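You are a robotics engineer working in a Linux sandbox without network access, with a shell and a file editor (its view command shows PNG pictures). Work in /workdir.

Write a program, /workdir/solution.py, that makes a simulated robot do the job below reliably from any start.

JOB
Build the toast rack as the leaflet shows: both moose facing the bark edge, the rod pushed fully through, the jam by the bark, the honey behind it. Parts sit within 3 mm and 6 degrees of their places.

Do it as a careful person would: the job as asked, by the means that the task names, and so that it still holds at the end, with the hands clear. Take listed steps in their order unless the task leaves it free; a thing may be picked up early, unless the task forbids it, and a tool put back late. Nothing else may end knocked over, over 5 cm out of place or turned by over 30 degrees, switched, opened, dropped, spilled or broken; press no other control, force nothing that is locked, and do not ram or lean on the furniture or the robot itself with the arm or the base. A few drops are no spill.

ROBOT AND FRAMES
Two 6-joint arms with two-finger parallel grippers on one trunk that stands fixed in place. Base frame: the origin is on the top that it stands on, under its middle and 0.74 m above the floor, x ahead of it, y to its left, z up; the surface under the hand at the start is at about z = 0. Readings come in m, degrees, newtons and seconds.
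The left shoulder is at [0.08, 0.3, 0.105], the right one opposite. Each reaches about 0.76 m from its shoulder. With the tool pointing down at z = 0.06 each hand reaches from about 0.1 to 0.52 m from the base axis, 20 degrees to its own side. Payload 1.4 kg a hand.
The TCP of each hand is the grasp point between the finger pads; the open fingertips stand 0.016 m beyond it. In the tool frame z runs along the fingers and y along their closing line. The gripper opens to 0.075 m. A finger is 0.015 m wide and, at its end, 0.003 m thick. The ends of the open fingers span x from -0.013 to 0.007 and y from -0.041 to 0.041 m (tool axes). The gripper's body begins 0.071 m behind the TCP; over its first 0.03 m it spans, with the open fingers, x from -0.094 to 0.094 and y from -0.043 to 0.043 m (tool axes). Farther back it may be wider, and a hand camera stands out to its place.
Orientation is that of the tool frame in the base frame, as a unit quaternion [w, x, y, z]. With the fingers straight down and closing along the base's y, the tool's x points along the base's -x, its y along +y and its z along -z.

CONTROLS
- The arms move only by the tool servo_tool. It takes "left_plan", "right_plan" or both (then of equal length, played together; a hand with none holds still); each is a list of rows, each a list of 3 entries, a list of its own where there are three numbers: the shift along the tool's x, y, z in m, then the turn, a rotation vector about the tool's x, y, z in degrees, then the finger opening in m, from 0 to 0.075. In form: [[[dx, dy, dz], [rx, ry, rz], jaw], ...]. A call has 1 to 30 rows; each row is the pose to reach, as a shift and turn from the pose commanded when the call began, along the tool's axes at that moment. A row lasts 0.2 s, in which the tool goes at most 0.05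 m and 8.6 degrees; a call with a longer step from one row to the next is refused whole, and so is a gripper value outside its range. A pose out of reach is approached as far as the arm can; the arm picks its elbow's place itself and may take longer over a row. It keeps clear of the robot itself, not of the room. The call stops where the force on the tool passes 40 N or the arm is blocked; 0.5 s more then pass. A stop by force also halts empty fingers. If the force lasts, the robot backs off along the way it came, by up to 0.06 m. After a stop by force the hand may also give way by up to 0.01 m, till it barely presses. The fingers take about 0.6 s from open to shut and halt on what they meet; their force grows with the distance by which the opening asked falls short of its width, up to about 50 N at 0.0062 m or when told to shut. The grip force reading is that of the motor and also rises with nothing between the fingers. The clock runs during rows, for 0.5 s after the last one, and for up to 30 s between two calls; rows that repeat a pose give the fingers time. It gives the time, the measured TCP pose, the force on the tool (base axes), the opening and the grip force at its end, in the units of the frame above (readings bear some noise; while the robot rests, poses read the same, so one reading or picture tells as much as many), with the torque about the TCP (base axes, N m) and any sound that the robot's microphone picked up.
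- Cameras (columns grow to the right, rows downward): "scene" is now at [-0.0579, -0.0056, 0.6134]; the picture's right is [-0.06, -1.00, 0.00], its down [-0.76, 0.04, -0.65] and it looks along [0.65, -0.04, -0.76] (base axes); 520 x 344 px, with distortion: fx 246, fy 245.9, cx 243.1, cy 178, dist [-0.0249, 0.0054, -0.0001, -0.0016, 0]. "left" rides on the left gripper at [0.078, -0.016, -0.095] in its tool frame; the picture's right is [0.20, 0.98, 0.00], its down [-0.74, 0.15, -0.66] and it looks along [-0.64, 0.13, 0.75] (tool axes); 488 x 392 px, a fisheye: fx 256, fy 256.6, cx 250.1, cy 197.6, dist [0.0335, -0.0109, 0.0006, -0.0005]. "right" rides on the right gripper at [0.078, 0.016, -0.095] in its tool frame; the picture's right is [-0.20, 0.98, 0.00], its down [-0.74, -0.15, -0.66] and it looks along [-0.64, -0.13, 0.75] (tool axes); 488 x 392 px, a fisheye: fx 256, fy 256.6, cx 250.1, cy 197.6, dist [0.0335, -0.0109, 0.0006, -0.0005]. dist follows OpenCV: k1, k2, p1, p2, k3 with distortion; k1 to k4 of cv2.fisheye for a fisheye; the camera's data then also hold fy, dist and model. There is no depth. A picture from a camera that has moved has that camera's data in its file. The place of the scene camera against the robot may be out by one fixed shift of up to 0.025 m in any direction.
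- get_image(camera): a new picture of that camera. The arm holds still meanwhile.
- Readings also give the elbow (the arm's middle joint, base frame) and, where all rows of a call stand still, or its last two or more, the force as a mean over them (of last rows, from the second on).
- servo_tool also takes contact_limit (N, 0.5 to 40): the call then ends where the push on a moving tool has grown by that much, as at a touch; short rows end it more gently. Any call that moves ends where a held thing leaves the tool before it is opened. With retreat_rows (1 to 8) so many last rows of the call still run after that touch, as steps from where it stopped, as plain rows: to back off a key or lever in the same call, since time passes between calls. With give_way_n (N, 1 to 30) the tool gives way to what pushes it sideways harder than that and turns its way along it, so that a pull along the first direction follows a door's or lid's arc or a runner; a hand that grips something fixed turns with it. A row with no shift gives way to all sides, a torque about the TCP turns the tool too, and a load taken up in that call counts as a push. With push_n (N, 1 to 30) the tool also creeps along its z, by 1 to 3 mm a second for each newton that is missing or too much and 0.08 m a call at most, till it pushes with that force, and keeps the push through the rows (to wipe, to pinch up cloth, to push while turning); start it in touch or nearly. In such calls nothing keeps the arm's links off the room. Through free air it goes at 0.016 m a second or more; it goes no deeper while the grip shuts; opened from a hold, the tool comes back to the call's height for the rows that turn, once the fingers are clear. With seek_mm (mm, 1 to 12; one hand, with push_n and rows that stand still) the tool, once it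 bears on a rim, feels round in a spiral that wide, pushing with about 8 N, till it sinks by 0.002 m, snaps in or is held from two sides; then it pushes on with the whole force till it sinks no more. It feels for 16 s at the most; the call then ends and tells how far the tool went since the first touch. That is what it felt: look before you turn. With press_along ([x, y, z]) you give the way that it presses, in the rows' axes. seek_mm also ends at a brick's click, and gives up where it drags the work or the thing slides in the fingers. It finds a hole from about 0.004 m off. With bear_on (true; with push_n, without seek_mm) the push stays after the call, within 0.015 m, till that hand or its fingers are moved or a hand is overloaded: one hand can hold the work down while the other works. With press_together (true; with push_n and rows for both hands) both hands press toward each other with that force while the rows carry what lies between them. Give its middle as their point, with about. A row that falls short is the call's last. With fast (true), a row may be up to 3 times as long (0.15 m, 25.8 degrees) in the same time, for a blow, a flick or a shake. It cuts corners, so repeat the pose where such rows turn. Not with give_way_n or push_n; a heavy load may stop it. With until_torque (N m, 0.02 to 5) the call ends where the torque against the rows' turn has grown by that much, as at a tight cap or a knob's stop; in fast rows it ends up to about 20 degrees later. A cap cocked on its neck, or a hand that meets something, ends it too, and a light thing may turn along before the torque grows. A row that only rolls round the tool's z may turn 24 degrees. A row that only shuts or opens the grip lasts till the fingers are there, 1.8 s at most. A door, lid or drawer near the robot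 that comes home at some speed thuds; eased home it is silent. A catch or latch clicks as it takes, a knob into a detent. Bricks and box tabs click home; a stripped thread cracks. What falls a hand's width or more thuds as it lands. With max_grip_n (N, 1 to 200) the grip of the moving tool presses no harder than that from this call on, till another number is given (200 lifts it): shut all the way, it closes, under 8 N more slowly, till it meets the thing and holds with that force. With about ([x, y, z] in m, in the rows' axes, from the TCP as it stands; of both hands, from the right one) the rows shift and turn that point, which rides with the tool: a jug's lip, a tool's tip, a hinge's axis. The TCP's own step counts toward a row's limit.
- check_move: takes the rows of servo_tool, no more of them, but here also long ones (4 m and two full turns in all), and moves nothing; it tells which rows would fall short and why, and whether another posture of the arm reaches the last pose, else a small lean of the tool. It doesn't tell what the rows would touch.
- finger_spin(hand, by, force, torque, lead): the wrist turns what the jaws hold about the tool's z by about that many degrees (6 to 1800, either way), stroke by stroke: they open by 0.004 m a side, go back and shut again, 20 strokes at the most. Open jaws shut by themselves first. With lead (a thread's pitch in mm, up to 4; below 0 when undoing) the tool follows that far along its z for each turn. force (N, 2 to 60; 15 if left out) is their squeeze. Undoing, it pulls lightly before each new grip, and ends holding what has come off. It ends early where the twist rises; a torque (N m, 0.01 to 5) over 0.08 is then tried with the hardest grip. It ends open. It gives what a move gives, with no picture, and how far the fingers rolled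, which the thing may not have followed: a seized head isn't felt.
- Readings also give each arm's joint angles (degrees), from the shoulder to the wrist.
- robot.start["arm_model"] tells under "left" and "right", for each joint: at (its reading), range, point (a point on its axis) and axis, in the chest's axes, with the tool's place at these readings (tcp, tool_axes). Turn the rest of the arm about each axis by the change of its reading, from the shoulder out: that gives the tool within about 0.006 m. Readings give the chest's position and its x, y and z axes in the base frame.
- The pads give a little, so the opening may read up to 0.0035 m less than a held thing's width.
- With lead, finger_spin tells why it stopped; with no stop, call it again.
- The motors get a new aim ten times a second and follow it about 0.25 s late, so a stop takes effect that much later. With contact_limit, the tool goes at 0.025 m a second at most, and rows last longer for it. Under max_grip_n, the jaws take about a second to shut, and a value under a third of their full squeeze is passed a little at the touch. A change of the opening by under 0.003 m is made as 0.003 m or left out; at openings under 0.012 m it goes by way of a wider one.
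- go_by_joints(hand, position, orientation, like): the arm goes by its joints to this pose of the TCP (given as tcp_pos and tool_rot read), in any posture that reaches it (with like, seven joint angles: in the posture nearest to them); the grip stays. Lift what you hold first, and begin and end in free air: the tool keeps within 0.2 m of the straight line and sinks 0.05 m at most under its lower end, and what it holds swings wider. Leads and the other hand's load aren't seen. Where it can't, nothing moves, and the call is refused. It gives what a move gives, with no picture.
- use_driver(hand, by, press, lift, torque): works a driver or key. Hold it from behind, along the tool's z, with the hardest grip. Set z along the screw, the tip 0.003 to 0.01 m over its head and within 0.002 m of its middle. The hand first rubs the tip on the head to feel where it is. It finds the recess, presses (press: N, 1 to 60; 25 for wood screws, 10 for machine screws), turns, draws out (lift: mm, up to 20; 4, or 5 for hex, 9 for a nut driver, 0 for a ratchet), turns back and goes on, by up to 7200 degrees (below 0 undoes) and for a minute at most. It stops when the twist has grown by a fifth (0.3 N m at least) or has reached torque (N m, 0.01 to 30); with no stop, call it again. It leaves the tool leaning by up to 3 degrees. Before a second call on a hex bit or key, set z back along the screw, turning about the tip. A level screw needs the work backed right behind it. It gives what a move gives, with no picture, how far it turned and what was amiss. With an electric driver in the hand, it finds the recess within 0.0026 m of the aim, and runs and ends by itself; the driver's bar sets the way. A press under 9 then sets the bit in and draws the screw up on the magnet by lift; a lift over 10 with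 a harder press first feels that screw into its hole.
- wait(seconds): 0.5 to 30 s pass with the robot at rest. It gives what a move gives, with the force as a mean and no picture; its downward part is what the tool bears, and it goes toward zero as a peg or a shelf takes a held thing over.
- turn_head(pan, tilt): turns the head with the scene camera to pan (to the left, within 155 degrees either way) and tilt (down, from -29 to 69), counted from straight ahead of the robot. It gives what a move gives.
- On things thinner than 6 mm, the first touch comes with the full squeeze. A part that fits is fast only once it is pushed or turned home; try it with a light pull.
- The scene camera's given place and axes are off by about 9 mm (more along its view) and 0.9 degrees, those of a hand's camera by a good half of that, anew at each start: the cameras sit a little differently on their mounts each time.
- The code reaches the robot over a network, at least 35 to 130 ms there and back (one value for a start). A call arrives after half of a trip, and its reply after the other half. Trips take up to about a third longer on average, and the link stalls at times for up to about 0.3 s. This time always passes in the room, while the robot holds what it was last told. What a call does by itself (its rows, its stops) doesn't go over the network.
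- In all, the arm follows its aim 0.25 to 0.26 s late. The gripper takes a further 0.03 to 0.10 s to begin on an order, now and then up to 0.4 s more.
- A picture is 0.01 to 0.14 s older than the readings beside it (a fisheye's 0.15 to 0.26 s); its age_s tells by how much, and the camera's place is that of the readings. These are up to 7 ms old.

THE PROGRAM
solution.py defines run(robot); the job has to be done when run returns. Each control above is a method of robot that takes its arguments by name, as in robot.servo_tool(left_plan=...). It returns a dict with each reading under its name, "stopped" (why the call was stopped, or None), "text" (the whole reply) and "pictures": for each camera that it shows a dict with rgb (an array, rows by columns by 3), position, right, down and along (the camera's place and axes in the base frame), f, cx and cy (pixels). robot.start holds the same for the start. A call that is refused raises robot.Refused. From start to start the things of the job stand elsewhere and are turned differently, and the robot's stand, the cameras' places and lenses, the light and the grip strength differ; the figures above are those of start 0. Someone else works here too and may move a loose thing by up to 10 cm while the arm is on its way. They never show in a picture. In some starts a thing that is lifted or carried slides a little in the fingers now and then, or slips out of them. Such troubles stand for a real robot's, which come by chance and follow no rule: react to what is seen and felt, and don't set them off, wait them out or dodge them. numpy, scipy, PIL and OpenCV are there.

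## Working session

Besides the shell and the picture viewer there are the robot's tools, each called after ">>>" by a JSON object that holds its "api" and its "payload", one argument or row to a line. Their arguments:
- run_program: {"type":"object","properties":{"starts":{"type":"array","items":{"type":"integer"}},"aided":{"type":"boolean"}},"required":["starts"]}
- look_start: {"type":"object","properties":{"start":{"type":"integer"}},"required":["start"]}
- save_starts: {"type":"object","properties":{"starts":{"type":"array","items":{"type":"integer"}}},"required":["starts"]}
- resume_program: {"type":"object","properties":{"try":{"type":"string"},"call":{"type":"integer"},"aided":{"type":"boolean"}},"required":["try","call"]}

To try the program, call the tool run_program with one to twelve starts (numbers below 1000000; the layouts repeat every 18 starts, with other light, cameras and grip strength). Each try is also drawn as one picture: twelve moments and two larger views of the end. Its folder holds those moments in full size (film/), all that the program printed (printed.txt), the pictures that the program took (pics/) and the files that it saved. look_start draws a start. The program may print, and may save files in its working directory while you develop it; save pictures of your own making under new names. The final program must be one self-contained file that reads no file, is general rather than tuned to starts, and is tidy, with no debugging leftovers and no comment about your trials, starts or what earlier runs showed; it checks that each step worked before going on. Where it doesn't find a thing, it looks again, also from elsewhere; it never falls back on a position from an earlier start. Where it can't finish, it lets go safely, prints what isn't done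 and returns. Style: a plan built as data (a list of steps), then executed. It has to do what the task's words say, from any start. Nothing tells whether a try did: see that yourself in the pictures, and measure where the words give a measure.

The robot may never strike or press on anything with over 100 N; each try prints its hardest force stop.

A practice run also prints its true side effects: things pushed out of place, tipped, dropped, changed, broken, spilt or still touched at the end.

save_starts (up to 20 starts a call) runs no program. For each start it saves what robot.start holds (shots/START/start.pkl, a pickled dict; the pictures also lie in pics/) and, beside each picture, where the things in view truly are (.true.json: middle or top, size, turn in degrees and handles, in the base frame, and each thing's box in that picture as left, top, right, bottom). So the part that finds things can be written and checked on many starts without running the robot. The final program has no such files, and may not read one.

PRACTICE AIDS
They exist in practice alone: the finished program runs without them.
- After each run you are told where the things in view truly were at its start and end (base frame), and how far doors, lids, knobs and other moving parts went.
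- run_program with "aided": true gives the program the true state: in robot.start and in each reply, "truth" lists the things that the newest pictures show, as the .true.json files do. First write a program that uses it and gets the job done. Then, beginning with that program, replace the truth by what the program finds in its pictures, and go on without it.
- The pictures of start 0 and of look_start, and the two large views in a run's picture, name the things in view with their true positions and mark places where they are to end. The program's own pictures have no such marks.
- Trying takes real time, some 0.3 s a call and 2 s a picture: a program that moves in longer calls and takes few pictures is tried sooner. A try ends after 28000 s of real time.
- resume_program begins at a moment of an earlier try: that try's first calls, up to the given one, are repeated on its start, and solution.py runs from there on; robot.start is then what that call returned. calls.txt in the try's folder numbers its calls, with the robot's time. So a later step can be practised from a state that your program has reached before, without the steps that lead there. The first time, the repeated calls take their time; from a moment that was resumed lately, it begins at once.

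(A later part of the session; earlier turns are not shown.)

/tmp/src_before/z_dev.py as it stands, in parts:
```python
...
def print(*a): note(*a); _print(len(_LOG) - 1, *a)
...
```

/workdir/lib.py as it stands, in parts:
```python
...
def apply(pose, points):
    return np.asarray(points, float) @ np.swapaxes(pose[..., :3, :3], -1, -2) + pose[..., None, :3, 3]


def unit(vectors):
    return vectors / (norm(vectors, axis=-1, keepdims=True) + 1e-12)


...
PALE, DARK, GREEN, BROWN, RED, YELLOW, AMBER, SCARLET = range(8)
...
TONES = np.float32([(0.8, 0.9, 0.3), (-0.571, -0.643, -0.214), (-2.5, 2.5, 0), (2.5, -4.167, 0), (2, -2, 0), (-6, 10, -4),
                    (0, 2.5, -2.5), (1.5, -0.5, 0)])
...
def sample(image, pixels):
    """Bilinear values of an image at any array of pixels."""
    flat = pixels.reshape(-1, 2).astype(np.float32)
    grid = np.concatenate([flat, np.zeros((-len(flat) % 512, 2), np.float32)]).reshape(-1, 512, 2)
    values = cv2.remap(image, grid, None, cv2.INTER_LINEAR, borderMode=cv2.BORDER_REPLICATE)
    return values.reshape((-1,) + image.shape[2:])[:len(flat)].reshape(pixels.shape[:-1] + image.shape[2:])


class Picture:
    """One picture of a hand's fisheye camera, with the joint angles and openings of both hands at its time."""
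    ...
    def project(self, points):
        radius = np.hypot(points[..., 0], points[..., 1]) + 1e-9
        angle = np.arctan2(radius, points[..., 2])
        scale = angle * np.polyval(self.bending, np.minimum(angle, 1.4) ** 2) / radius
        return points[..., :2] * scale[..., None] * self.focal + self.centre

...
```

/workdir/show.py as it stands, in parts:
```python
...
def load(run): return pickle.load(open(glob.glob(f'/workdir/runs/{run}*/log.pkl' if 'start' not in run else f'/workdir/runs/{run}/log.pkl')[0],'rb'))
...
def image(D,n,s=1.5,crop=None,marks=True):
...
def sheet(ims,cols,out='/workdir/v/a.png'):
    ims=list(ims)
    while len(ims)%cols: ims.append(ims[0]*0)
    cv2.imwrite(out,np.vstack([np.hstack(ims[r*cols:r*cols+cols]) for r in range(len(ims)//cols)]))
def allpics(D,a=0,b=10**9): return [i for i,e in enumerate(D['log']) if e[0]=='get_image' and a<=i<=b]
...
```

View /workdir/runs/044_start205/film.png

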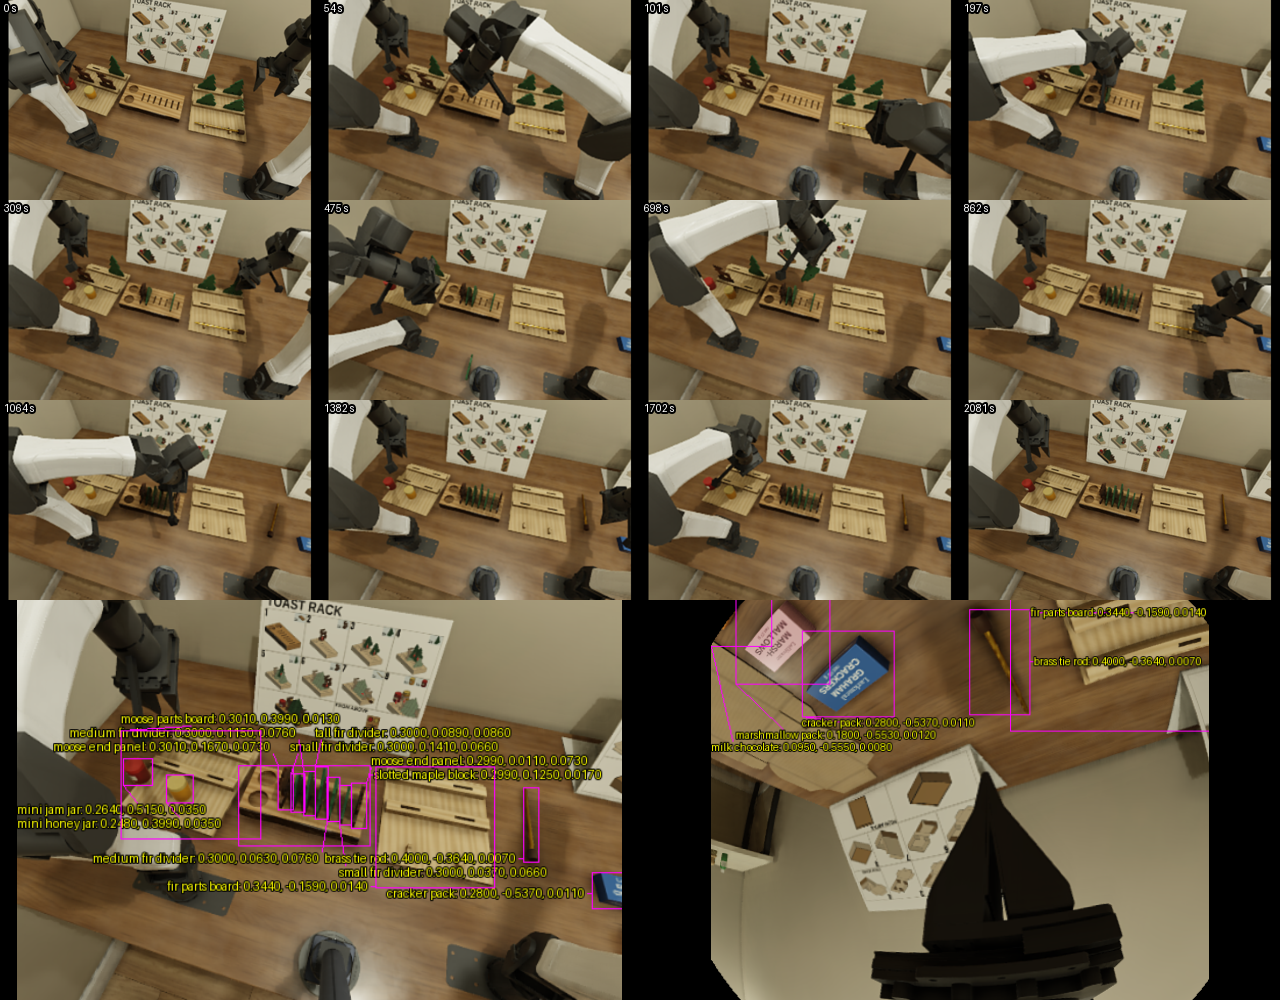

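```bash
cd /workdir; python show.py 044_start205 notes 598 930 | cut -c1-170; python show.py 044_start205 list 268 306 | cut -c1-150; cat show.py | head -60
```

```text
615 # loose rod [279.5 259.3  25. ] False
624 # loose rod [334.5 260.5  25. ] False
633 # loose rod [314.6 460.3  25. ] True [340.7 390.1  52. ] [-1.   0.1  0. ] [0.1 1.  0. ] None
633 # take rod 0.03 left [ -5.8   0.  -12.6] [1.  0.  0.3] 18.0 None
637 # before []
647 # before []
650 # at [] [-0.2  1.  -0.1 -0.3  0.3  0. ]
651 # shut 0.0
652 # Setback at 'thread the rod through the panels': the fingers missed the rod
658 # take rod 0.03 left [ -5.8   0.  -12.6] [1.  0.  0.3] 18.0 None
662 # before []
676 # before []
679 # at [] [-0.7  0.2 -1.2  0.1 -0.1  0.2]
680 # shut 0.0
681 # Setback at 'thread the rod through the panels': the fingers missed the rod
693 # take rod 0.03 left [ -5.6   2.1 -11. ] [ 0.9 -0.3  0. ] 18.0 None
696 # before []
715 # loose rod [337.8 389.4  54.1] True [324.4 402.1  25. ] [0.1 0.  1. ] [-0.1 -1.   0. ] None
715 # Setback at 'thread the rod through the panels': the rod was not where it had been
717 # take rod 0.01 left [ 3.6  9.8 81. ] [-0.3 -0.8 -0.5] 7.6 None
723 # before []
737 # before []
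740 # at [] [ 0.8 -1.2 -0.9  0.1  0.4  0.2]
741 # shut 0.0
742 # Setback at 'thread the rod through the panels': the fingers missed the rod
763 # loose rod [324.6 401.6  24.1] True [325.  376.9  58.1] [-0.9  0.  -0.3] [0. 1. 0.] None
763 # take rod 0.03 left [ -5.4  -2.  -12.6] [0.9 0.3 0.3] 18.0 None
767 # before []
786 # loose rod [325.1 376.9  58.1] True [367.5 385.7  20.8] [ 0.8  0.  -0.6] [-0. -1. -0.] None
786 # Setback at 'thread the rod through the panels': the rod was not where it had been
788 # take rod 0.01 left [ -5.8 -10.   41.9] [0.5 0.8 0.3] 7.6 None
793 # before []
803 # before []
806 # at [] [ 1.6 -1.7 -3.3  0.4  0.4 -0.2]
809 # at [] [ 2.1 -2.6 -1.7  0.9  0.8 -0.2]
812 # at [] [ 1.9 -2.8 -1.   0.8  0.7 -0. ]
813 # shut 0.0
814 # Setback at 'thread the rod through the panels': the fingers missed the rod
835 # loose rod [367.2 385.3  21. ] True [346.8 358.4  63.2] [ 0.8 -0.1  0.6] [0.1 1.  0. ] None
835 # take rod 0.03 left [  4.4   3.7 -12.6] [-0.7 -0.6  0.3] 18.0 None
839 # before []
858 # loose rod [346.8 358.5  63.3] True [371.  386.4  28.2] [ 1.  -0.   0.1] [-0. -1. -0.] None
858 # Setback at 'thread the rod through the panels': the rod was not where it had been
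860 # take rod 0.02 left [-10.5  -1.8 -13.8] [1.  0.2 0.3] 18.0 None
864 # before []
874 # before []
877 # at [] [ 0.   0.3 -0.9 -0.   0.  -0.2]
878 # shut 0.0
879 # Setback at 'thread the rod through the panels': the fingers missed the rod
900 # loose rod [371.  386.9  26.4] True [319.3 379.7  25.1] [ 0.2  0.  -1. ] [-0.1 -1.  -0. ] None
900 # take rod 0.01 left [ -6.  -10.4  75. ] [0.5 0.9 0. ] 7.6 None
905 # before ['rod']
908 # at [] [-0.4  0.1 -0.5  0.1 -0.1  0.1]
922 # before []
925 # at [] [-0.5 -1.  -0.5  0.1 -0.   0.2]
926 # shut 0.0
927 # Setback at 'thread the rod through the panels': the fingers missed the rod
929 # Not done: thread the rod through the panels; push the rod home; set the jam into the well by the bark; set the honey into the well behind it; look the rack over; ta
271 p271 r rod ok 42 0.69 m19 [ -0.    1.3  -2.2 -12.8   0.3   0. ]
275 p275 l block ok 26 0.52 m20 [ 2.3 -5.4  2.6 -1.1 -0.5  0.1]
275 p275 l first moose NO 39 0.35 m37 [-0.2  0.8 -1.  -0.6 -0.7 -0.3]
275 p275 l rod NO 14 0.12 m13 [-4.7 -1.9 -1.6 -0.1 -0.1  0.4]
275 p275 l second moose NO 0 0.00 m0 [0. 0. 0. 0. 0. 0.]
275 p275 l tall fir NO 40 0.66 m13 [-0.5 -0.3 -0.6  0.2 -0.4 -0.6]
275 p275 l first small fir NO 0 0.00 m0 [0. 0. 0. 0. 0. 0.]
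275 p275 l second small fir NO 32 0.36 m38 [-0.4  0.9 -1.1 -0.3  0.4  1. ]
275 p275 l second medium fir NO 0 0.00 m0 [0. 0. 0. 0. 0. 0.]
275 p275 l first medium fir NO 64 0.63 m16 [ 0.1 -0.7 -0.9  0.  -0.3  0.8]
278 p278 l block ok 27 0.64 m3 [-1.5  1.7 -1.   0.3  0.4  0.2]
278 p278 l first moose ok 75 0.77 m1 [-0.2 -0.   0.2 -0.2  0.1 -0. ]
278 p278 l rod NO 20 0.18 m7 [ 2.7 -2.1 -0.6 -0.3 -0.8 -0.6]
278 p278 l second moose NO 0 0.00 m0 [0. 0. 0. 0. 0. 0.]
278 p278 l tall fir ok 47 0.96 m1 [ 0.2  0.1 -0.1  0.1 -0.1  0.1]
278 p278 l first small fir NO 0 0.00 m0 [0. 0. 0. 0. 0. 0.]
278 p278 l second small fir NO 59 0.69 m1 [-0.1 -0.1 -0.2  0.  -0.  -0.1]
278 p278 l second medium fir NO 0 0.00 m0 [0. 0. 0. 0. 0. 0.]
278 p278 l first medium fir ok 53 0.88 m1 [ 0.1  0.1 -0.   0.   0.  -0. ]
281 p281 l block ok 25 1.00 m1 [-0.7 -0.9  0.1 -0.1  0.1 -0.1]
281 p281 l first moose ok 94 0.80 m1 [ 0.1  0.  -0.3 -0.  -0.  -0.1]
281 p281 l rod NO 17 0.15 m21 [ 5.  -4.5  0.3  0.7  0.4 -1. ]
281 p281 l second moose NO 0 0.00 m0 [0. 0. 0. 0. 0. 0.]
281 p281 l tall fir ok 37 0.88 m0 [-0.   0.1 -0.1  0.   0.  -0. ]
281 p281 l first small fir NO 0 0.00 m0 [0. 0. 0. 0. 0. 0.]
281 p281 l second small fir NO 67 0.74 m0 [ 0. -0.  0. -0.  0.  0.]
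281 p281 l second medium fir NO 0 0.00 m0 [0. 0. 0. 0. 0. 0.]
281 p281 l first medium fir ok 65 0.83 m1 [-0.  -0.  -0.2  0.  -0.   0.1]
284 p284 l block ok 18 0.86 m1 [ 0.  -0.7 -0.4  0.   0.  -0.2]
284 p284 l first moose ok 115 0.97 m9 [-0.1  0.8  0.7 -0.2  0.1  0.1]
284 p284 l rod ok 70 0.78 m23 [-3.3 -0.  -5.8 -1.4 -0.4  0.6]
284 p284 l second moose NO 0 0.00 m0 [0. 0. 0. 0. 0. 0.]
284 p284 l tall fir NO 28 0.61 m2 [ 0.3 -0.3  0.3 -0.   0.  -0. ]
284 p284 l first small fir NO 0 0.00 m0 [0. 0. 0. 0. 0. 0.]
284 p284 l second small fir NO 65 0.64 m3 [ 0.1  0.3 -0.1 -0.   0.  -0.1]
284 p284 l second medium fir NO 0 0.00 m0 [0. 0. 0. 0. 0. 0.]
284 p284 l first medium fir NO 88 0.70 m4 [ 0.3 -0.3  0.2  0.  -0.  -0. ]
284 # helper ['block', 'block', 'first moose', 'block', 'first moose', 'block', 'first moose', 'rod']
287 p287 l block ok 17 0.81 m0 [-0.1 -0.  -0.1  0.   0.  -0. ]
287 p287 l first moose ok 112 0.97 m1 [ 0.1  0.2  0.1 -0.   0.  -0. ]
287 p287 l rod NO 16 0.18 m1 [ 0.6 -0.7  0.2 -0.  -0.  -0.2]
287 p287 l second moose NO 0 0.00 m0 [0. 0. 0. 0. 0. 0.]
287 p287 l tall fir NO 27 0.57 m1 [ 0.2 -0.2  0.2 -0.   0.  -0. ]
287 p287 l first small fir NO 0 0.00 m0 [0. 0. 0. 0. 0. 0.]
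287 p287 l second small fir NO 62 0.62 m2 [ 0.1  0.2 -0.1 -0.   0.  -0. ]
287 p287 l second medium fir NO 0 0.00 m0 [0. 0. 0. 0. 0. 0.]
287 p287 l first medium fir NO 84 0.69 m2 [ 0.2 -0.2  0.2  0.  -0.  -0. ]
287 # rod [-0.1 -1.5 -0.2  0.1 -0.4 -0.1]
290 p290 l block ok 17 0.81 m0 [-0.  -0.1  0.   0.   0.  -0. ]
290 p290 l first moose ok 110 0.96 m1 [ 0.1  0.2  0.1 -0.   0.   0. ]
290 p290 l rod NO 33 0.36 m28 [-2.6  2.3 -1.5 -0.8 -0.1  0.6]
290 p290 l second moose NO 0 0.00 m0 [0. 0. 0. 0. 0. 0.]
290 p290 l tall fir NO 29 0.62 m1 [ 0.2 -0.2  0.2 -0.   0.  -0. ]
290 p290 l first small fir NO 0 0.00 m0 [0. 0. 0. 0. 0. 0.]
290 p290 l second small fir NO 63 0.62 m2 [ 0.1  0.2 -0.1  0.   0.  -0.1]
290 p290 l second medium fir NO 0 0.00 m0 [0. 0. 0. 0. 0. 0.]
290 p290 l first medium fir NO 85 0.70 m2 [ 0.2 -0.2  0.2  0.  -0.  -0. ]
290 # rod [-0.2 -0.3  0.2  0.1  0.1  0.1]
294 p294 r block NO 0 0.00 m0 [0. 0. 0. 0. 0. 0.]
294 p294 r first moose NO 0 0.00 m0 [0. 0. 0. 0. 0. 0.]
294 # rod 20 12.89 [-0.4, -4.3, -0.9]
297 p297 l first moose NO 20 0.21 m3 [ 0.8  1.6  0.3  0.2 -0.3 -0.1]
300 p300 l first moose NO 30 0.25 m4 [-1.1  2.7 -1.1  0.6  0.2 -0.4]
304 p304 l first moose NO 15 0.19 m1 [ 0.4 -1.2  0.3 -0.2 -0.   0.1]
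306 # Setback at 'thread the rod through the panels': the rod caught on a panel
"""show.py RUN [list A B] | [pics n1 n2 ..] """
import sys,pickle,numpy as np,cv2,glob
np.set_printoptions(precision=1,suppress=True,linewidth=220)
def load(run): return pickle.load(open(glob.glob(f'/workdir/runs/{run}*/log.pkl' if 'start' not in run else f'/workdir/runs/{run}/log.pkl')[0],'rb'))
def listing(D,a=0,b=10**9,only=None):
    for e in D['ev']:
        if a<=e['n']<=b:
            if e['kind']=='note': print(e['n'],'#',e['text'])
            elif e['kind']=='fit' and only!='notes' and not (only=='bad' and e['ok']): f=e['fit']; print(e['n'],f"p{e['pic']}",e['hand'][0],e['name'],'ok' if e['ok'] else 'NO',f[2],f"{f[3]:.2f} m{e['maha']:.0f}",f[0]*[1,1,1,57.3,57.3,57.3])
def image(D,n,s=1.5,crop=None,marks=True):
    p=list(D['log'][n][2]['pictures'].values())[0]; im=(255*(p['rgb'][:,:,::-1]/255.)**0.7).astype(np.uint8); im=cv2.resize(im,None,fx=s,fy=s,interpolation=cv2.INTER_CUBIC)
    last={}
    for e in D['ev']:
        if e['kind']=='fit' and e['pic']==n and 'px' in e: last[e['name']]=e
    for e in last.values() if marks else []:
        for x,o,f in zip(e['px'],e['off'],e['found']):
            c=((0,255,0) if e['ok'] else (0,255,255)) if f and abs(o)<.9 else (0,0,255)
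            cv2.circle(im,tuple(np.round((x+.5)*s-.5).astype(int).tolist()),1 if s>2 else 0,c,-1 if s>2 else 2)
    im=np.ascontiguousarray(im[::-1,::-1])
    if crop: im=np.ascontiguousarray(im[int(crop[1]*s):int(crop[3]*s),int(crop[0]*s):int(crop[2]*s)])
    cv2.putText(im,str(n),(5,22),0,0.7,(0,255,255),2); return im
def sheet(ims,cols,out='/workdir/v/a.png'):
    ims=list(ims)
    while len(ims)%cols: ims.append(ims[0]*0)
    cv2.imwrite(out,np.vstack([np.hstack(ims[r*cols:r*cols+cols]) for r in range(len(ims)//cols)]))
def allpics(D,a=0,b=10**9): return [i for i,e in enumerate(D['log']) if e[0]=='get_image' and a<=i<=b]
if __name__=='__main__':
    D=load(sys.argv[1]); m=sys.argv[2]; a=[int(x) for x in sys.argv[3:]]
    if m in('list','notes','bad'): listing(D,*a,only=m)
    elif m=='range': ids=allpics(D,*a); c=3 if len(ids)<=6 else 4 if len(ids)<=12 else 5; sheet([image(D,n,{3:1.2,4:.9,5:.75}[c]) for n in ids],c)
    elif m=='pics': c=min(len(a),2 if len(a)<=4 else 3); sheet([image(D,n,{1:2.5,2:1.7,3:1.2}[c]) for n in a],c)
def state(D):
    S=D['state']; print({k:(tuple(np.round(v[:3,3]).astype(int).tolist()),round(float(np.degrees(np.arctan2(v[1,0],v[0,0]))),1)) for k,v in S['poses'].items() if 'b' in k or k in('jam','honey')})
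    with np.printoptions(precision=2): print(np.hstack([S['errors']['left'],S['errors']['right']])); print({h:v*[1,1,1,57.3,57.3,57.3] for h,v in S['mounts'].items()})
```

```bash
cd /workdir; python show.py 044_start205 pics 271 275 278 281 284 287 290 294 297
```

```text
(no output)
```

View /workdir/v/a.png

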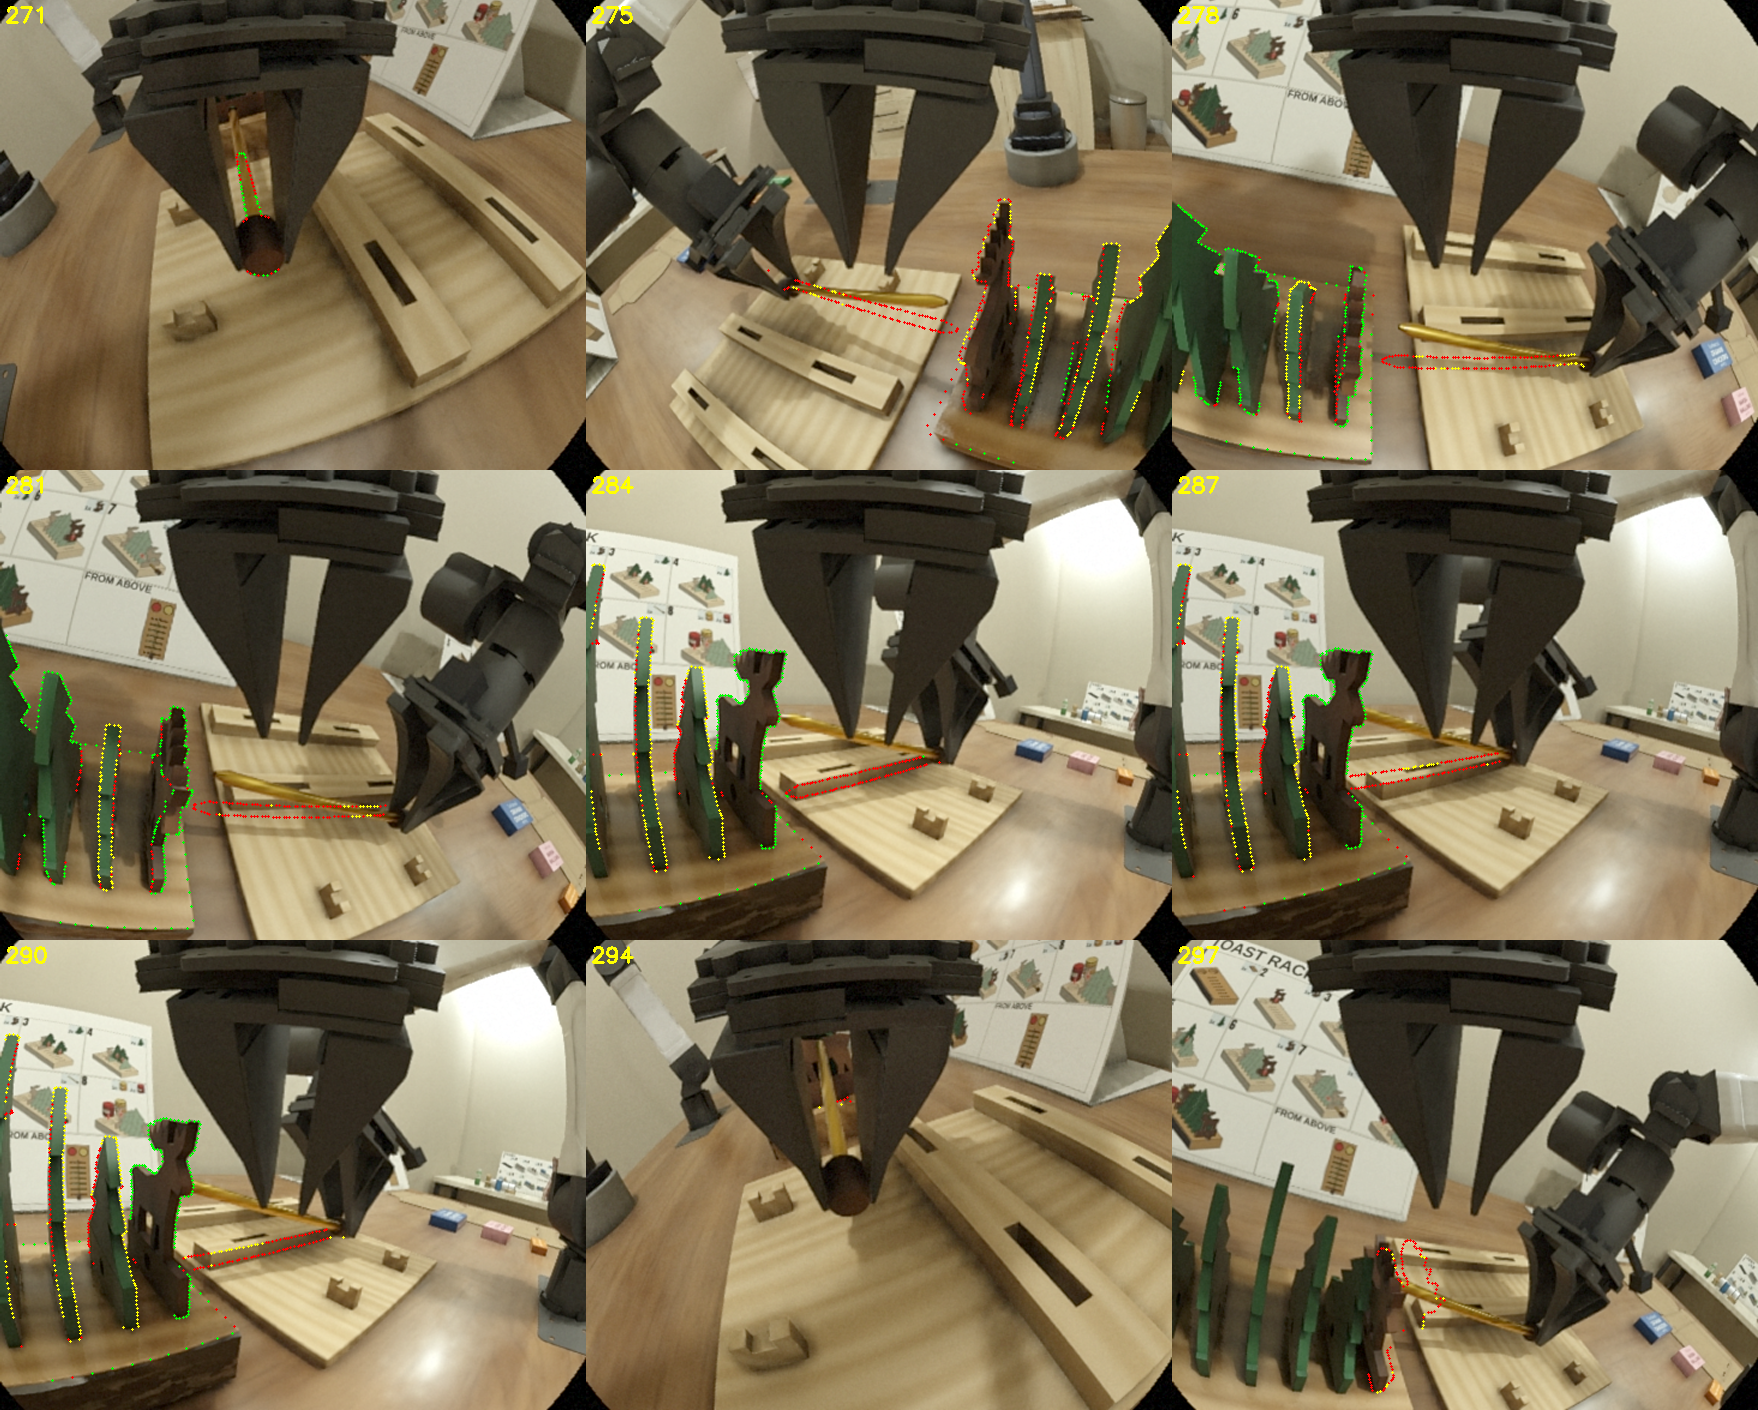

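```bash
cd /workdir; python - <<'E'
from show import *
D=load('044_start205')
for e in D['ev']:
    if e['kind']=='fit' and e['name']=='rod' and not e['trial'] and 260<e['n']<560: print(e['n'],e['hand'],e['ok'],round(e['fit'][3],2),e['poses']['rod'][:3,3],e['poses']['rod'][:3,2]*10)
for n in range(337,356): print(n,D['log'][n][0],np.array(D['log'][n][2]['right_tcp_pos'])*1000,D['log'][n][2]['right_finger_gap'])
for n in range(517,530): print(n,D['log'][n][0],np.array(D['log'][n][2]['right_tcp_pos'])*1000,D['log'][n][2]['right_finger_gap'])
E
python show.py 044_start205 pics 354 520 523 530 533 591 594 597 633
```

```text
263 right 0.8907563025210085 0.89 [ 252.4 -238.6   29.3] [-0.6 10.  -0.2]
266 right 0.7606837606837606 0.76 [ 252.5 -238.8   29.4] [-0.6 10.  -0.2]
271 right 0.6885245901639344 0.69 [ 295.2 -192.8   51. ] [-0.3  9.7 -2.2]
275 left 0.0 0.12 [ 295.1 -184.7   45.3] [ 0. 10. -0.]
278 left 0.0 0.18 [ 295.1 -184.7   45.3] [ 0. 10. -0.]
281 left 0.0 0.15 [ 295.1 -184.7   45.3] [ 0. 10. -0.]
284 left 0.7777777777777778 0.78 [ 292.1 -190.2   45.9] [-0.1 10.  -0.3]
287 left 0.0 0.18 [ 296.6 -170.2   47.3] [-0.1 10.   0. ]
290 left 0.0 0.36 [ 294.8 -169.9   46.2] [ 0. 10.  0.]
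354 right 0.7083333333333334 0.71 [ 283.8 -373.3   13.1] [ 9.5 -3.1 -0.2]
520 right 0.8148148148148148 0.81 [ 287.6 -375.7   15.1] [ 9.5 -3.1 -0.6]
523 right 0.8108108108108109 0.81 [ 287.4 -375.4   15.4] [ 9.5 -3.1 -0.6]Traceback (most recent call last):
  File "<stdin>", line 5, in <module>
KeyError: 'right_tcp_pos'
Traceback (most recent call last):
  File "/workdir/show.py", line 31, in <module>
    elif m=='pics': c=min(len(a),2 if len(a)<=4 else 3); sheet([image(D,n,{1:2.5,2:1.7,3:1.2}[c]) for n in a],c)
                                                                ~~~~~^^^^^^^^^^^^^^^^^^^^^^^^^^^^
  File "/workdir/show.py", line 11, in image
    p=list(D['log'][n][2]['pictures'].values())[0]; im=(255*(p['rgb'][:,:,::-1]/255.)**0.7).astype(np.uint8); im=cv2.resize(im,None,fx=s,fy=s,interpolation=cv2.INTER_CUBIC)
      ~~~~~~~~~~~~~~~~~~~~~~~~~~~~~~~~~~~~~~~~~^^^
IndexError: list index out of range
```

```bash
cd /workdir; python - <<'E'
from show import *
D=load('044_start205')
for n in [*range(343,356),*range(517,530)]:
    r=D['log'][n][2]
    if 'right_tcp_pos' in r: print(n,D['log'][n][0],np.array(r['right_tcp_pos'])*1000,r['right_finger_gap'])
for e in D['ev']:
    if e['kind']=='fit' and e['name']=='block' and not e['trial'] and 320<e['n']<356: print(e['n'],e['ok'],e['poses']['block'][:3,3])
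print(allpics(D,345,356),allpics(D,517,640))
ids=[354,520,523]+allpics(D,527,540)[:3]+allpics(D,588,597)[-3:]
sheet([image(D,n,1.2) for n in ids],3)
E
```

```text
344 servo_tool [ 278.7 -373.   235.4] 0.0174
345 wait [ 278.7 -373.   235.4] 0.0174
347 servo_tool [ 278.7 -373.   235.4] 0.0174
348 servo_tool [ 278.3 -372.4   90.5] 0.0174
349 servo_tool [ 279.4 -373.1   17.7] 0.0174
350 servo_tool [ 279.9 -373.5   17.4] 0.0255
351 servo_tool [ 280.3 -373.9   62.6] 0.0255
352 servo_tool [ 338.1 -373.2  128.7] 0.0255
353 wait [ 338.2 -373.2  128.8] 0.0255
355 servo_tool [ 280.3 -372.4  235.7] 0.0255
517 servo_tool [ 273.3 -372.1   49.9] 0.0133
518 servo_tool [ 273.2 -372.1   49.9] 0.0444
519 wait [ 273.2 -372.1   49.9] 0.0444
521 servo_tool [ 277.5 -373.2   27.9] 0.0444
522 wait [ 277.5 -373.2   27.9] 0.0444
524 servo_tool [ 278.  -372.5   28.6] 0.0157
525 servo_tool [ 277.7 -372.    49.5] 0.0151
526 servo_tool [ 277.6 -371.9   54.4] 0.0151
527 servo_tool [ 297.7 -365.9   99. ] 0.0
528 servo_tool [ 297.6 -366.1   99. ] 0.0
529 servo_tool [ 297.6 -366.1   99. ] 0.0
327 0.9389312977099237 [295.  124.7  34.2]
330 0.0 [295.  124.6  34.2]
333 0.8035714285714286 [294.8 124.4  34.2]
337 0.7804878048780488 [294.6 124.3  34.2]
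[346, 354] [520, 523, 533, 536, 539, 542, 545, 548, 552, 555, 558, 561, 564, 567, 570, 573, 576, 579, 582, 585, 588, 591, 594, 597, 603, 606, 609, 612, 615, 618, 621, 624, 627, 630, 633, 637]
```

View /workdir/v/a.png

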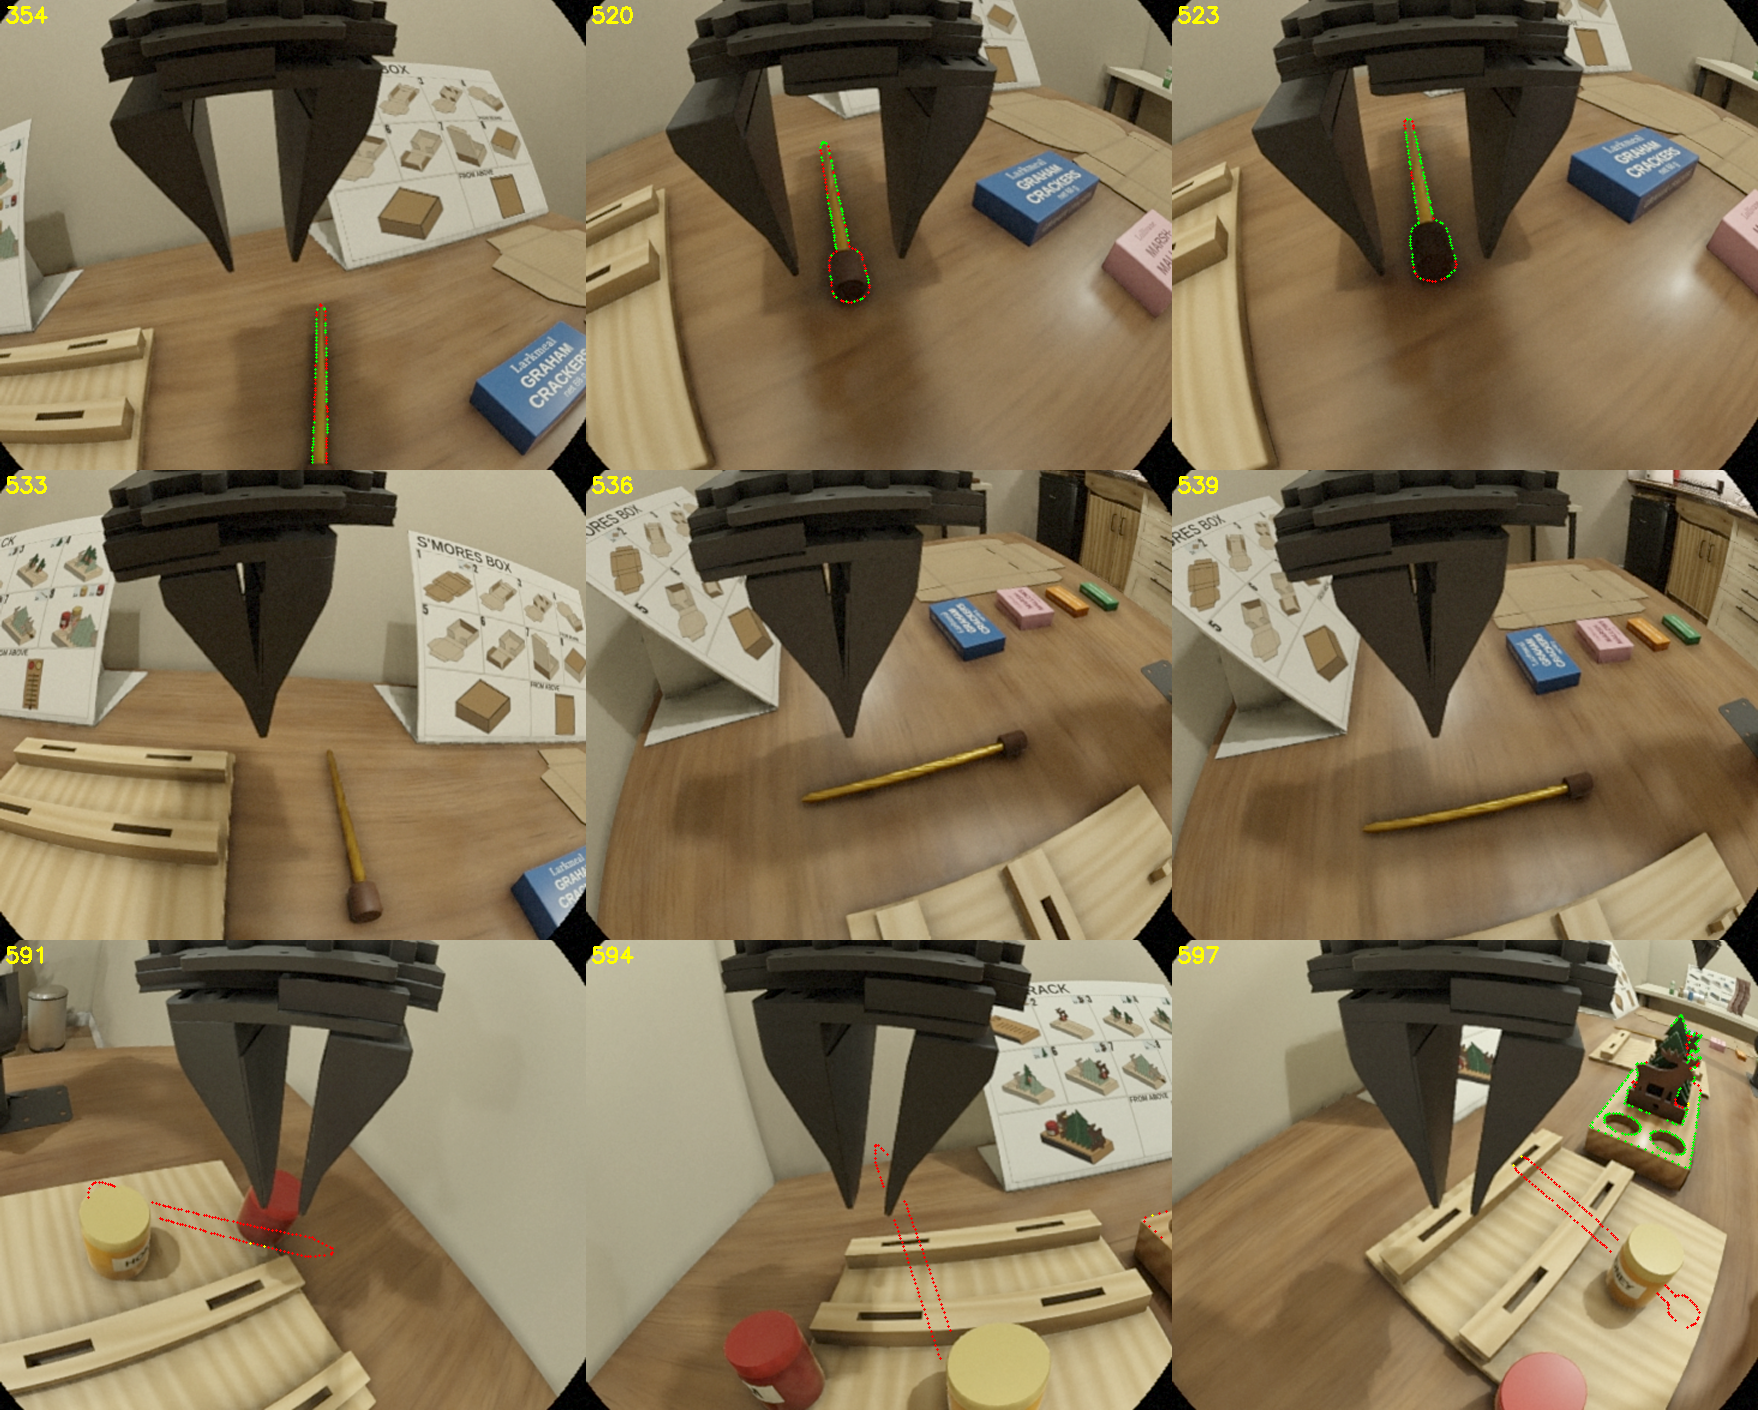

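```bash
cd /workdir; cat t43.py; ls runs/*/log.pkl | sed 's/runs.//; s/_start.*//' | uniq -c | tr '\n' ' '; nproc; free -g | head -2; sed -n 100,112p src/a_kit.py
```

```text
from lib import *
import pickle,glob
np.set_printoptions(precision=1,suppress=True,linewidth=200)
for f in sorted(glob.glob('runs/'+__import__('sys').argv[1]+'_*/log.pkl')):
    D=pickle.load(open(f,'rb')); ev=D['ev']; rod=blk=None; hist=[]
    for i,e in enumerate(ev):
        if e['kind']=='fit' and not e['trial']:
            if e['name']=='rod': rod=e['poses']
            if e['name']=='block': blk=e['poses']['block']
            last=e['poses']
        if e['kind']=='note' and e['text'].startswith('helper'): nh=e['text'].count('rod')
        if e['kind']=='note' and e['text'].startswith('rod ['): pre=(rod,blk,e['text'])
        if e['kind']=='note' and e['text'].startswith('rod 20 '):
            r,b,t=pre; h=min(HANDS,key=lambda h:norm(r[h][:3,3]-r['rod'][:3,3])); local=inv(r[h])@r['rod']
            p0=apply(inv(b@rod_at(ROD_LENGTH).local)@r['rod'],[(0,0,ROD_LENGTH)])[0]; p1=apply(inv(b@rod_at(ROD_LENGTH).local)@last[h]@local,[(0,0,ROD_LENGTH)])[0]
            print(f[5:16],h[0],'views',nh,'before',p0,'after',p1,e['text'])
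      1 003       2 004       1 005       2 006       2 007       2 008       2 009       1 010       1 011       2 012       1 014       2 015       4 016       6 017       6 020      12 021       3 023      12 025       2 026       1 027       6 028       6 029       1 030       1 031       1 032      12 033       1 034       3 036       4 037      12 038       2 040      10 041       1 044 2
               total        used        free      shared  buff/cache   available
Mem:               3           0           3           0           0           3
DOWN = turn("y", 180)


# ---------------------------------------------------------------- shapes

PALE, DARK, GREEN, BROWN, RED, YELLOW, AMBER, SCARLET = range(8)

# Each tone as a mix of the logarithms of red, green and blue; it is about 1 higher on a thing than around it.
TONES = np.float32([(0.8, 0.9, 0.3), (-0.571, -0.643, -0.214), (-2.5, 2.5, 0), (2.5, -4.167, 0), (2, -2, 0), (-6, 10, -4),
                    (0, 2.5, -2.5), (1.5, -0.5, 0)])

Outline = namedtuple("Outline", "points directions outward tones")
```

```bash
cd /workdir; cat > t48.py <<'E'
from lib import *
import pickle,glob
from multiprocessing import Pool
def one(f):
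    D=pickle.load(open(f,'rb')); out=[]; P={}
    for e in D['ev']:
        if e['kind']=='fit' and e['name']=='rod' and e['ok'] and 'px' in e:
            if e['pic'] not in P: P={e['pic']:Picture(list(D['log'][e['pic']][2]['pictures'].values())[0],e['hand'],e['joints'],e['gap'])}
            p=P[e['pic']]; ax=apply(e['pose'],np.outer(np.arange(6,160,3.),(0,0,1))); px=p.project(ax); r=3.8*p.focal[0]/norm(ax,axis=1)
            keep=norm(px[:,None]-e['px'],axis=-1).min(1)<r+2.5
            if keep.sum()<3: out.append((f[5:-8],e['pic'],e['hand'][0],e['trial'],e['ok'],0,np.nan,np.nan,np.nan)); continue
            side=unit(np.cross(unit(ax),e['pose'][:3,2]))
            t=lambda d:sample(p.logs,p.project(ax+side*d))[keep]@TONES[AMBER]
            core=np.mean([t(-1.5),t(0),t(1.5)],0); fl=np.maximum(t(-7),t(7))
            tm=p.logs@TONES[AMBER]
            out.append((f[5:-8],e['pic'],e['hand'][0],e['trial'],e['ok'],keep.sum(),np.median(core),np.median(core)-np.median(tm[p.lens>0]),np.median(core-fl)))
    return out
if __name__=='__main__':
    fs=[f for f in sorted(glob.glob('runs/*/log.pkl')) if f[5:8]>='025']
    with Pool(2) as p: R=sum(p.map(one,fs,1),[])
    pickle.dump(R,open('rodtones.pkl','wb'))
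E
time python t48.py; python - <<'E'
import pickle,numpy as np
R=pickle.load(open('/workdir/rodtones.pkl','rb'))
bad=[r for r in R if r[0].startswith('044') and (r[1]==284 or r[1]>560)]
good=[r for r in R if not r[3] and r not in bad]
for n,S in (('good',good),('bad',bad)):
    a=np.array([r[6:] for r in S]); print(n,len(S),np.isnan(a[:,0]).sum()); print(np.nanpercentile(a,[0,1,2,5,25,50,75,95,99,100],axis=0).T.round(2))
for r in sorted(good,key=lambda r:r[8] if r[5] else 9)[:25]: print(r[:4],np.round(r[4:],2))
print([ (r[1],np.round(r[6:],2)) for r in bad if r[1]==284])
E
```

```text
good 1160 115
[[ 1.14  1.75  1.94  2.16  2.79  3.13  3.51  3.8   3.97  4.18]
 [ 0.14  0.8   0.89  1.11  1.82  2.25  2.68  3.03  3.15  3.23]
 [-0.04  0.34  0.45  0.69  1.49  1.76  2.07  2.75  3.06  3.28]]
bad 204 0
[[ 0.9   0.94  0.98  1.19  1.61  1.74  1.77  1.81  1.82  1.83]
 [ 0.    0.02  0.12  0.34  0.7   0.86  0.91  1.    1.08  1.08]
 [-0.19  0.01  0.03  0.06  0.35  0.54  0.62  0.7   0.73  0.73]]
('033_start69', 386, 'r', False) [ 0.8   3.    1.56  0.29 -0.04]
('033_start78', 385, 'r', False) [ 0.83  5.    1.14  0.46 -0.02]
('029_start106', 598, 'r', False) [0.91 3.   1.27 0.27 0.07]
('026_start57', 358, 'r', False) [0.88 3.   1.26 0.14 0.13]
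('025_start56', 352, 'r', False) [ 0.67 51.    1.93  0.88  0.2 ]
('033_start71', 344, 'r', False) [0.85 5.   1.24 0.6  0.26]
('038_start99', 345, 'r', False) [0.85 3.   1.71 0.78 0.26]
('038_start115', 363, 'r', False) [ 0.75 48.    1.81  0.85  0.27]
('033_start77', 299, 'r', False) [ 0.62 51.    1.67  0.8   0.3 ]
('025_start59', 353, 'r', False) [ 0.63 51.    2.14  1.02  0.31]
('028_start101', 418, 'r', False) [ 0.65 51.    1.76  0.8   0.33]
('029_start107', 544, 'r', False) [ 0.59 51.    1.91  0.89  0.35]
('028_start102', 534, 'r', False) [ 0.58 51.    1.64  0.77  0.37]
('038_start95', 311, 'r', False) [ 0.63 51.    2.05  0.77  0.39]
('038_start95', 308, 'r', False) [ 0.73 51.    2.09  0.82  0.4 ]
('030_start58', 9, 'r', False) [ 0.74 51.    2.07  0.84  0.41]
('033_start78', 331, 'r', False) [ 0.63 51.    1.98  0.87  0.41]
('029_start110', 590, 'r', False) [ 0.76 51.    1.88  0.76  0.42]
('033_start69', 340, 'r', False) [ 0.62 42.    2.61  1.43  0.42]
('025_start58', 300, 'r', False) [ 0.72 51.    2.19  0.92  0.43]
('038_start96', 304, 'r', False) [ 0.7  51.    1.97  0.86  0.43]
('033_start77', 296, 'r', False) [ 0.62 51.    1.87  0.99  0.45]
('025_start65', 400, 'r', False) [ 0.68 51.    2.07  0.95  0.45]
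('041_start154', 405, 'r', False) [0.84 4.   1.54 0.84 0.47]
('033_start76', 356, 'r', False) [ 0.71 43.    2.22  1.22  0.48]
[(284, array([1.62, 0.84, 0.34], dtype=float32))]
real	0m22.742s
user	0m11.682s
sys	0m3.503s
```

```bash
cd /workdir; python - <<'E'
from show import *
L=[('025_start56',352),('038_start115',363),('033_start77',299),('025_start59',353),('028_start101',418),('029_start107',544),('028_start102',534),('038_start95',311),('030_start58',9),('033_start78',331),('029_start110',590),('025_start58',300)]
ims=[]
for r,n in L:
    D=load(r); D['ev']=[e for e in D['ev'] if e['kind']=='fit' and e['name']=='rod' and not e['trial']]
    e=[e for e in D['ev'] if e['pic']==n][-1]; e['px']=e['px'][::3]; e['off']=e['off'][::3]; e['found']=e['found'][::3]
    ims.append(image(D,n,.9))
sheet(ims,4)
E
```

```text
(no output)
```

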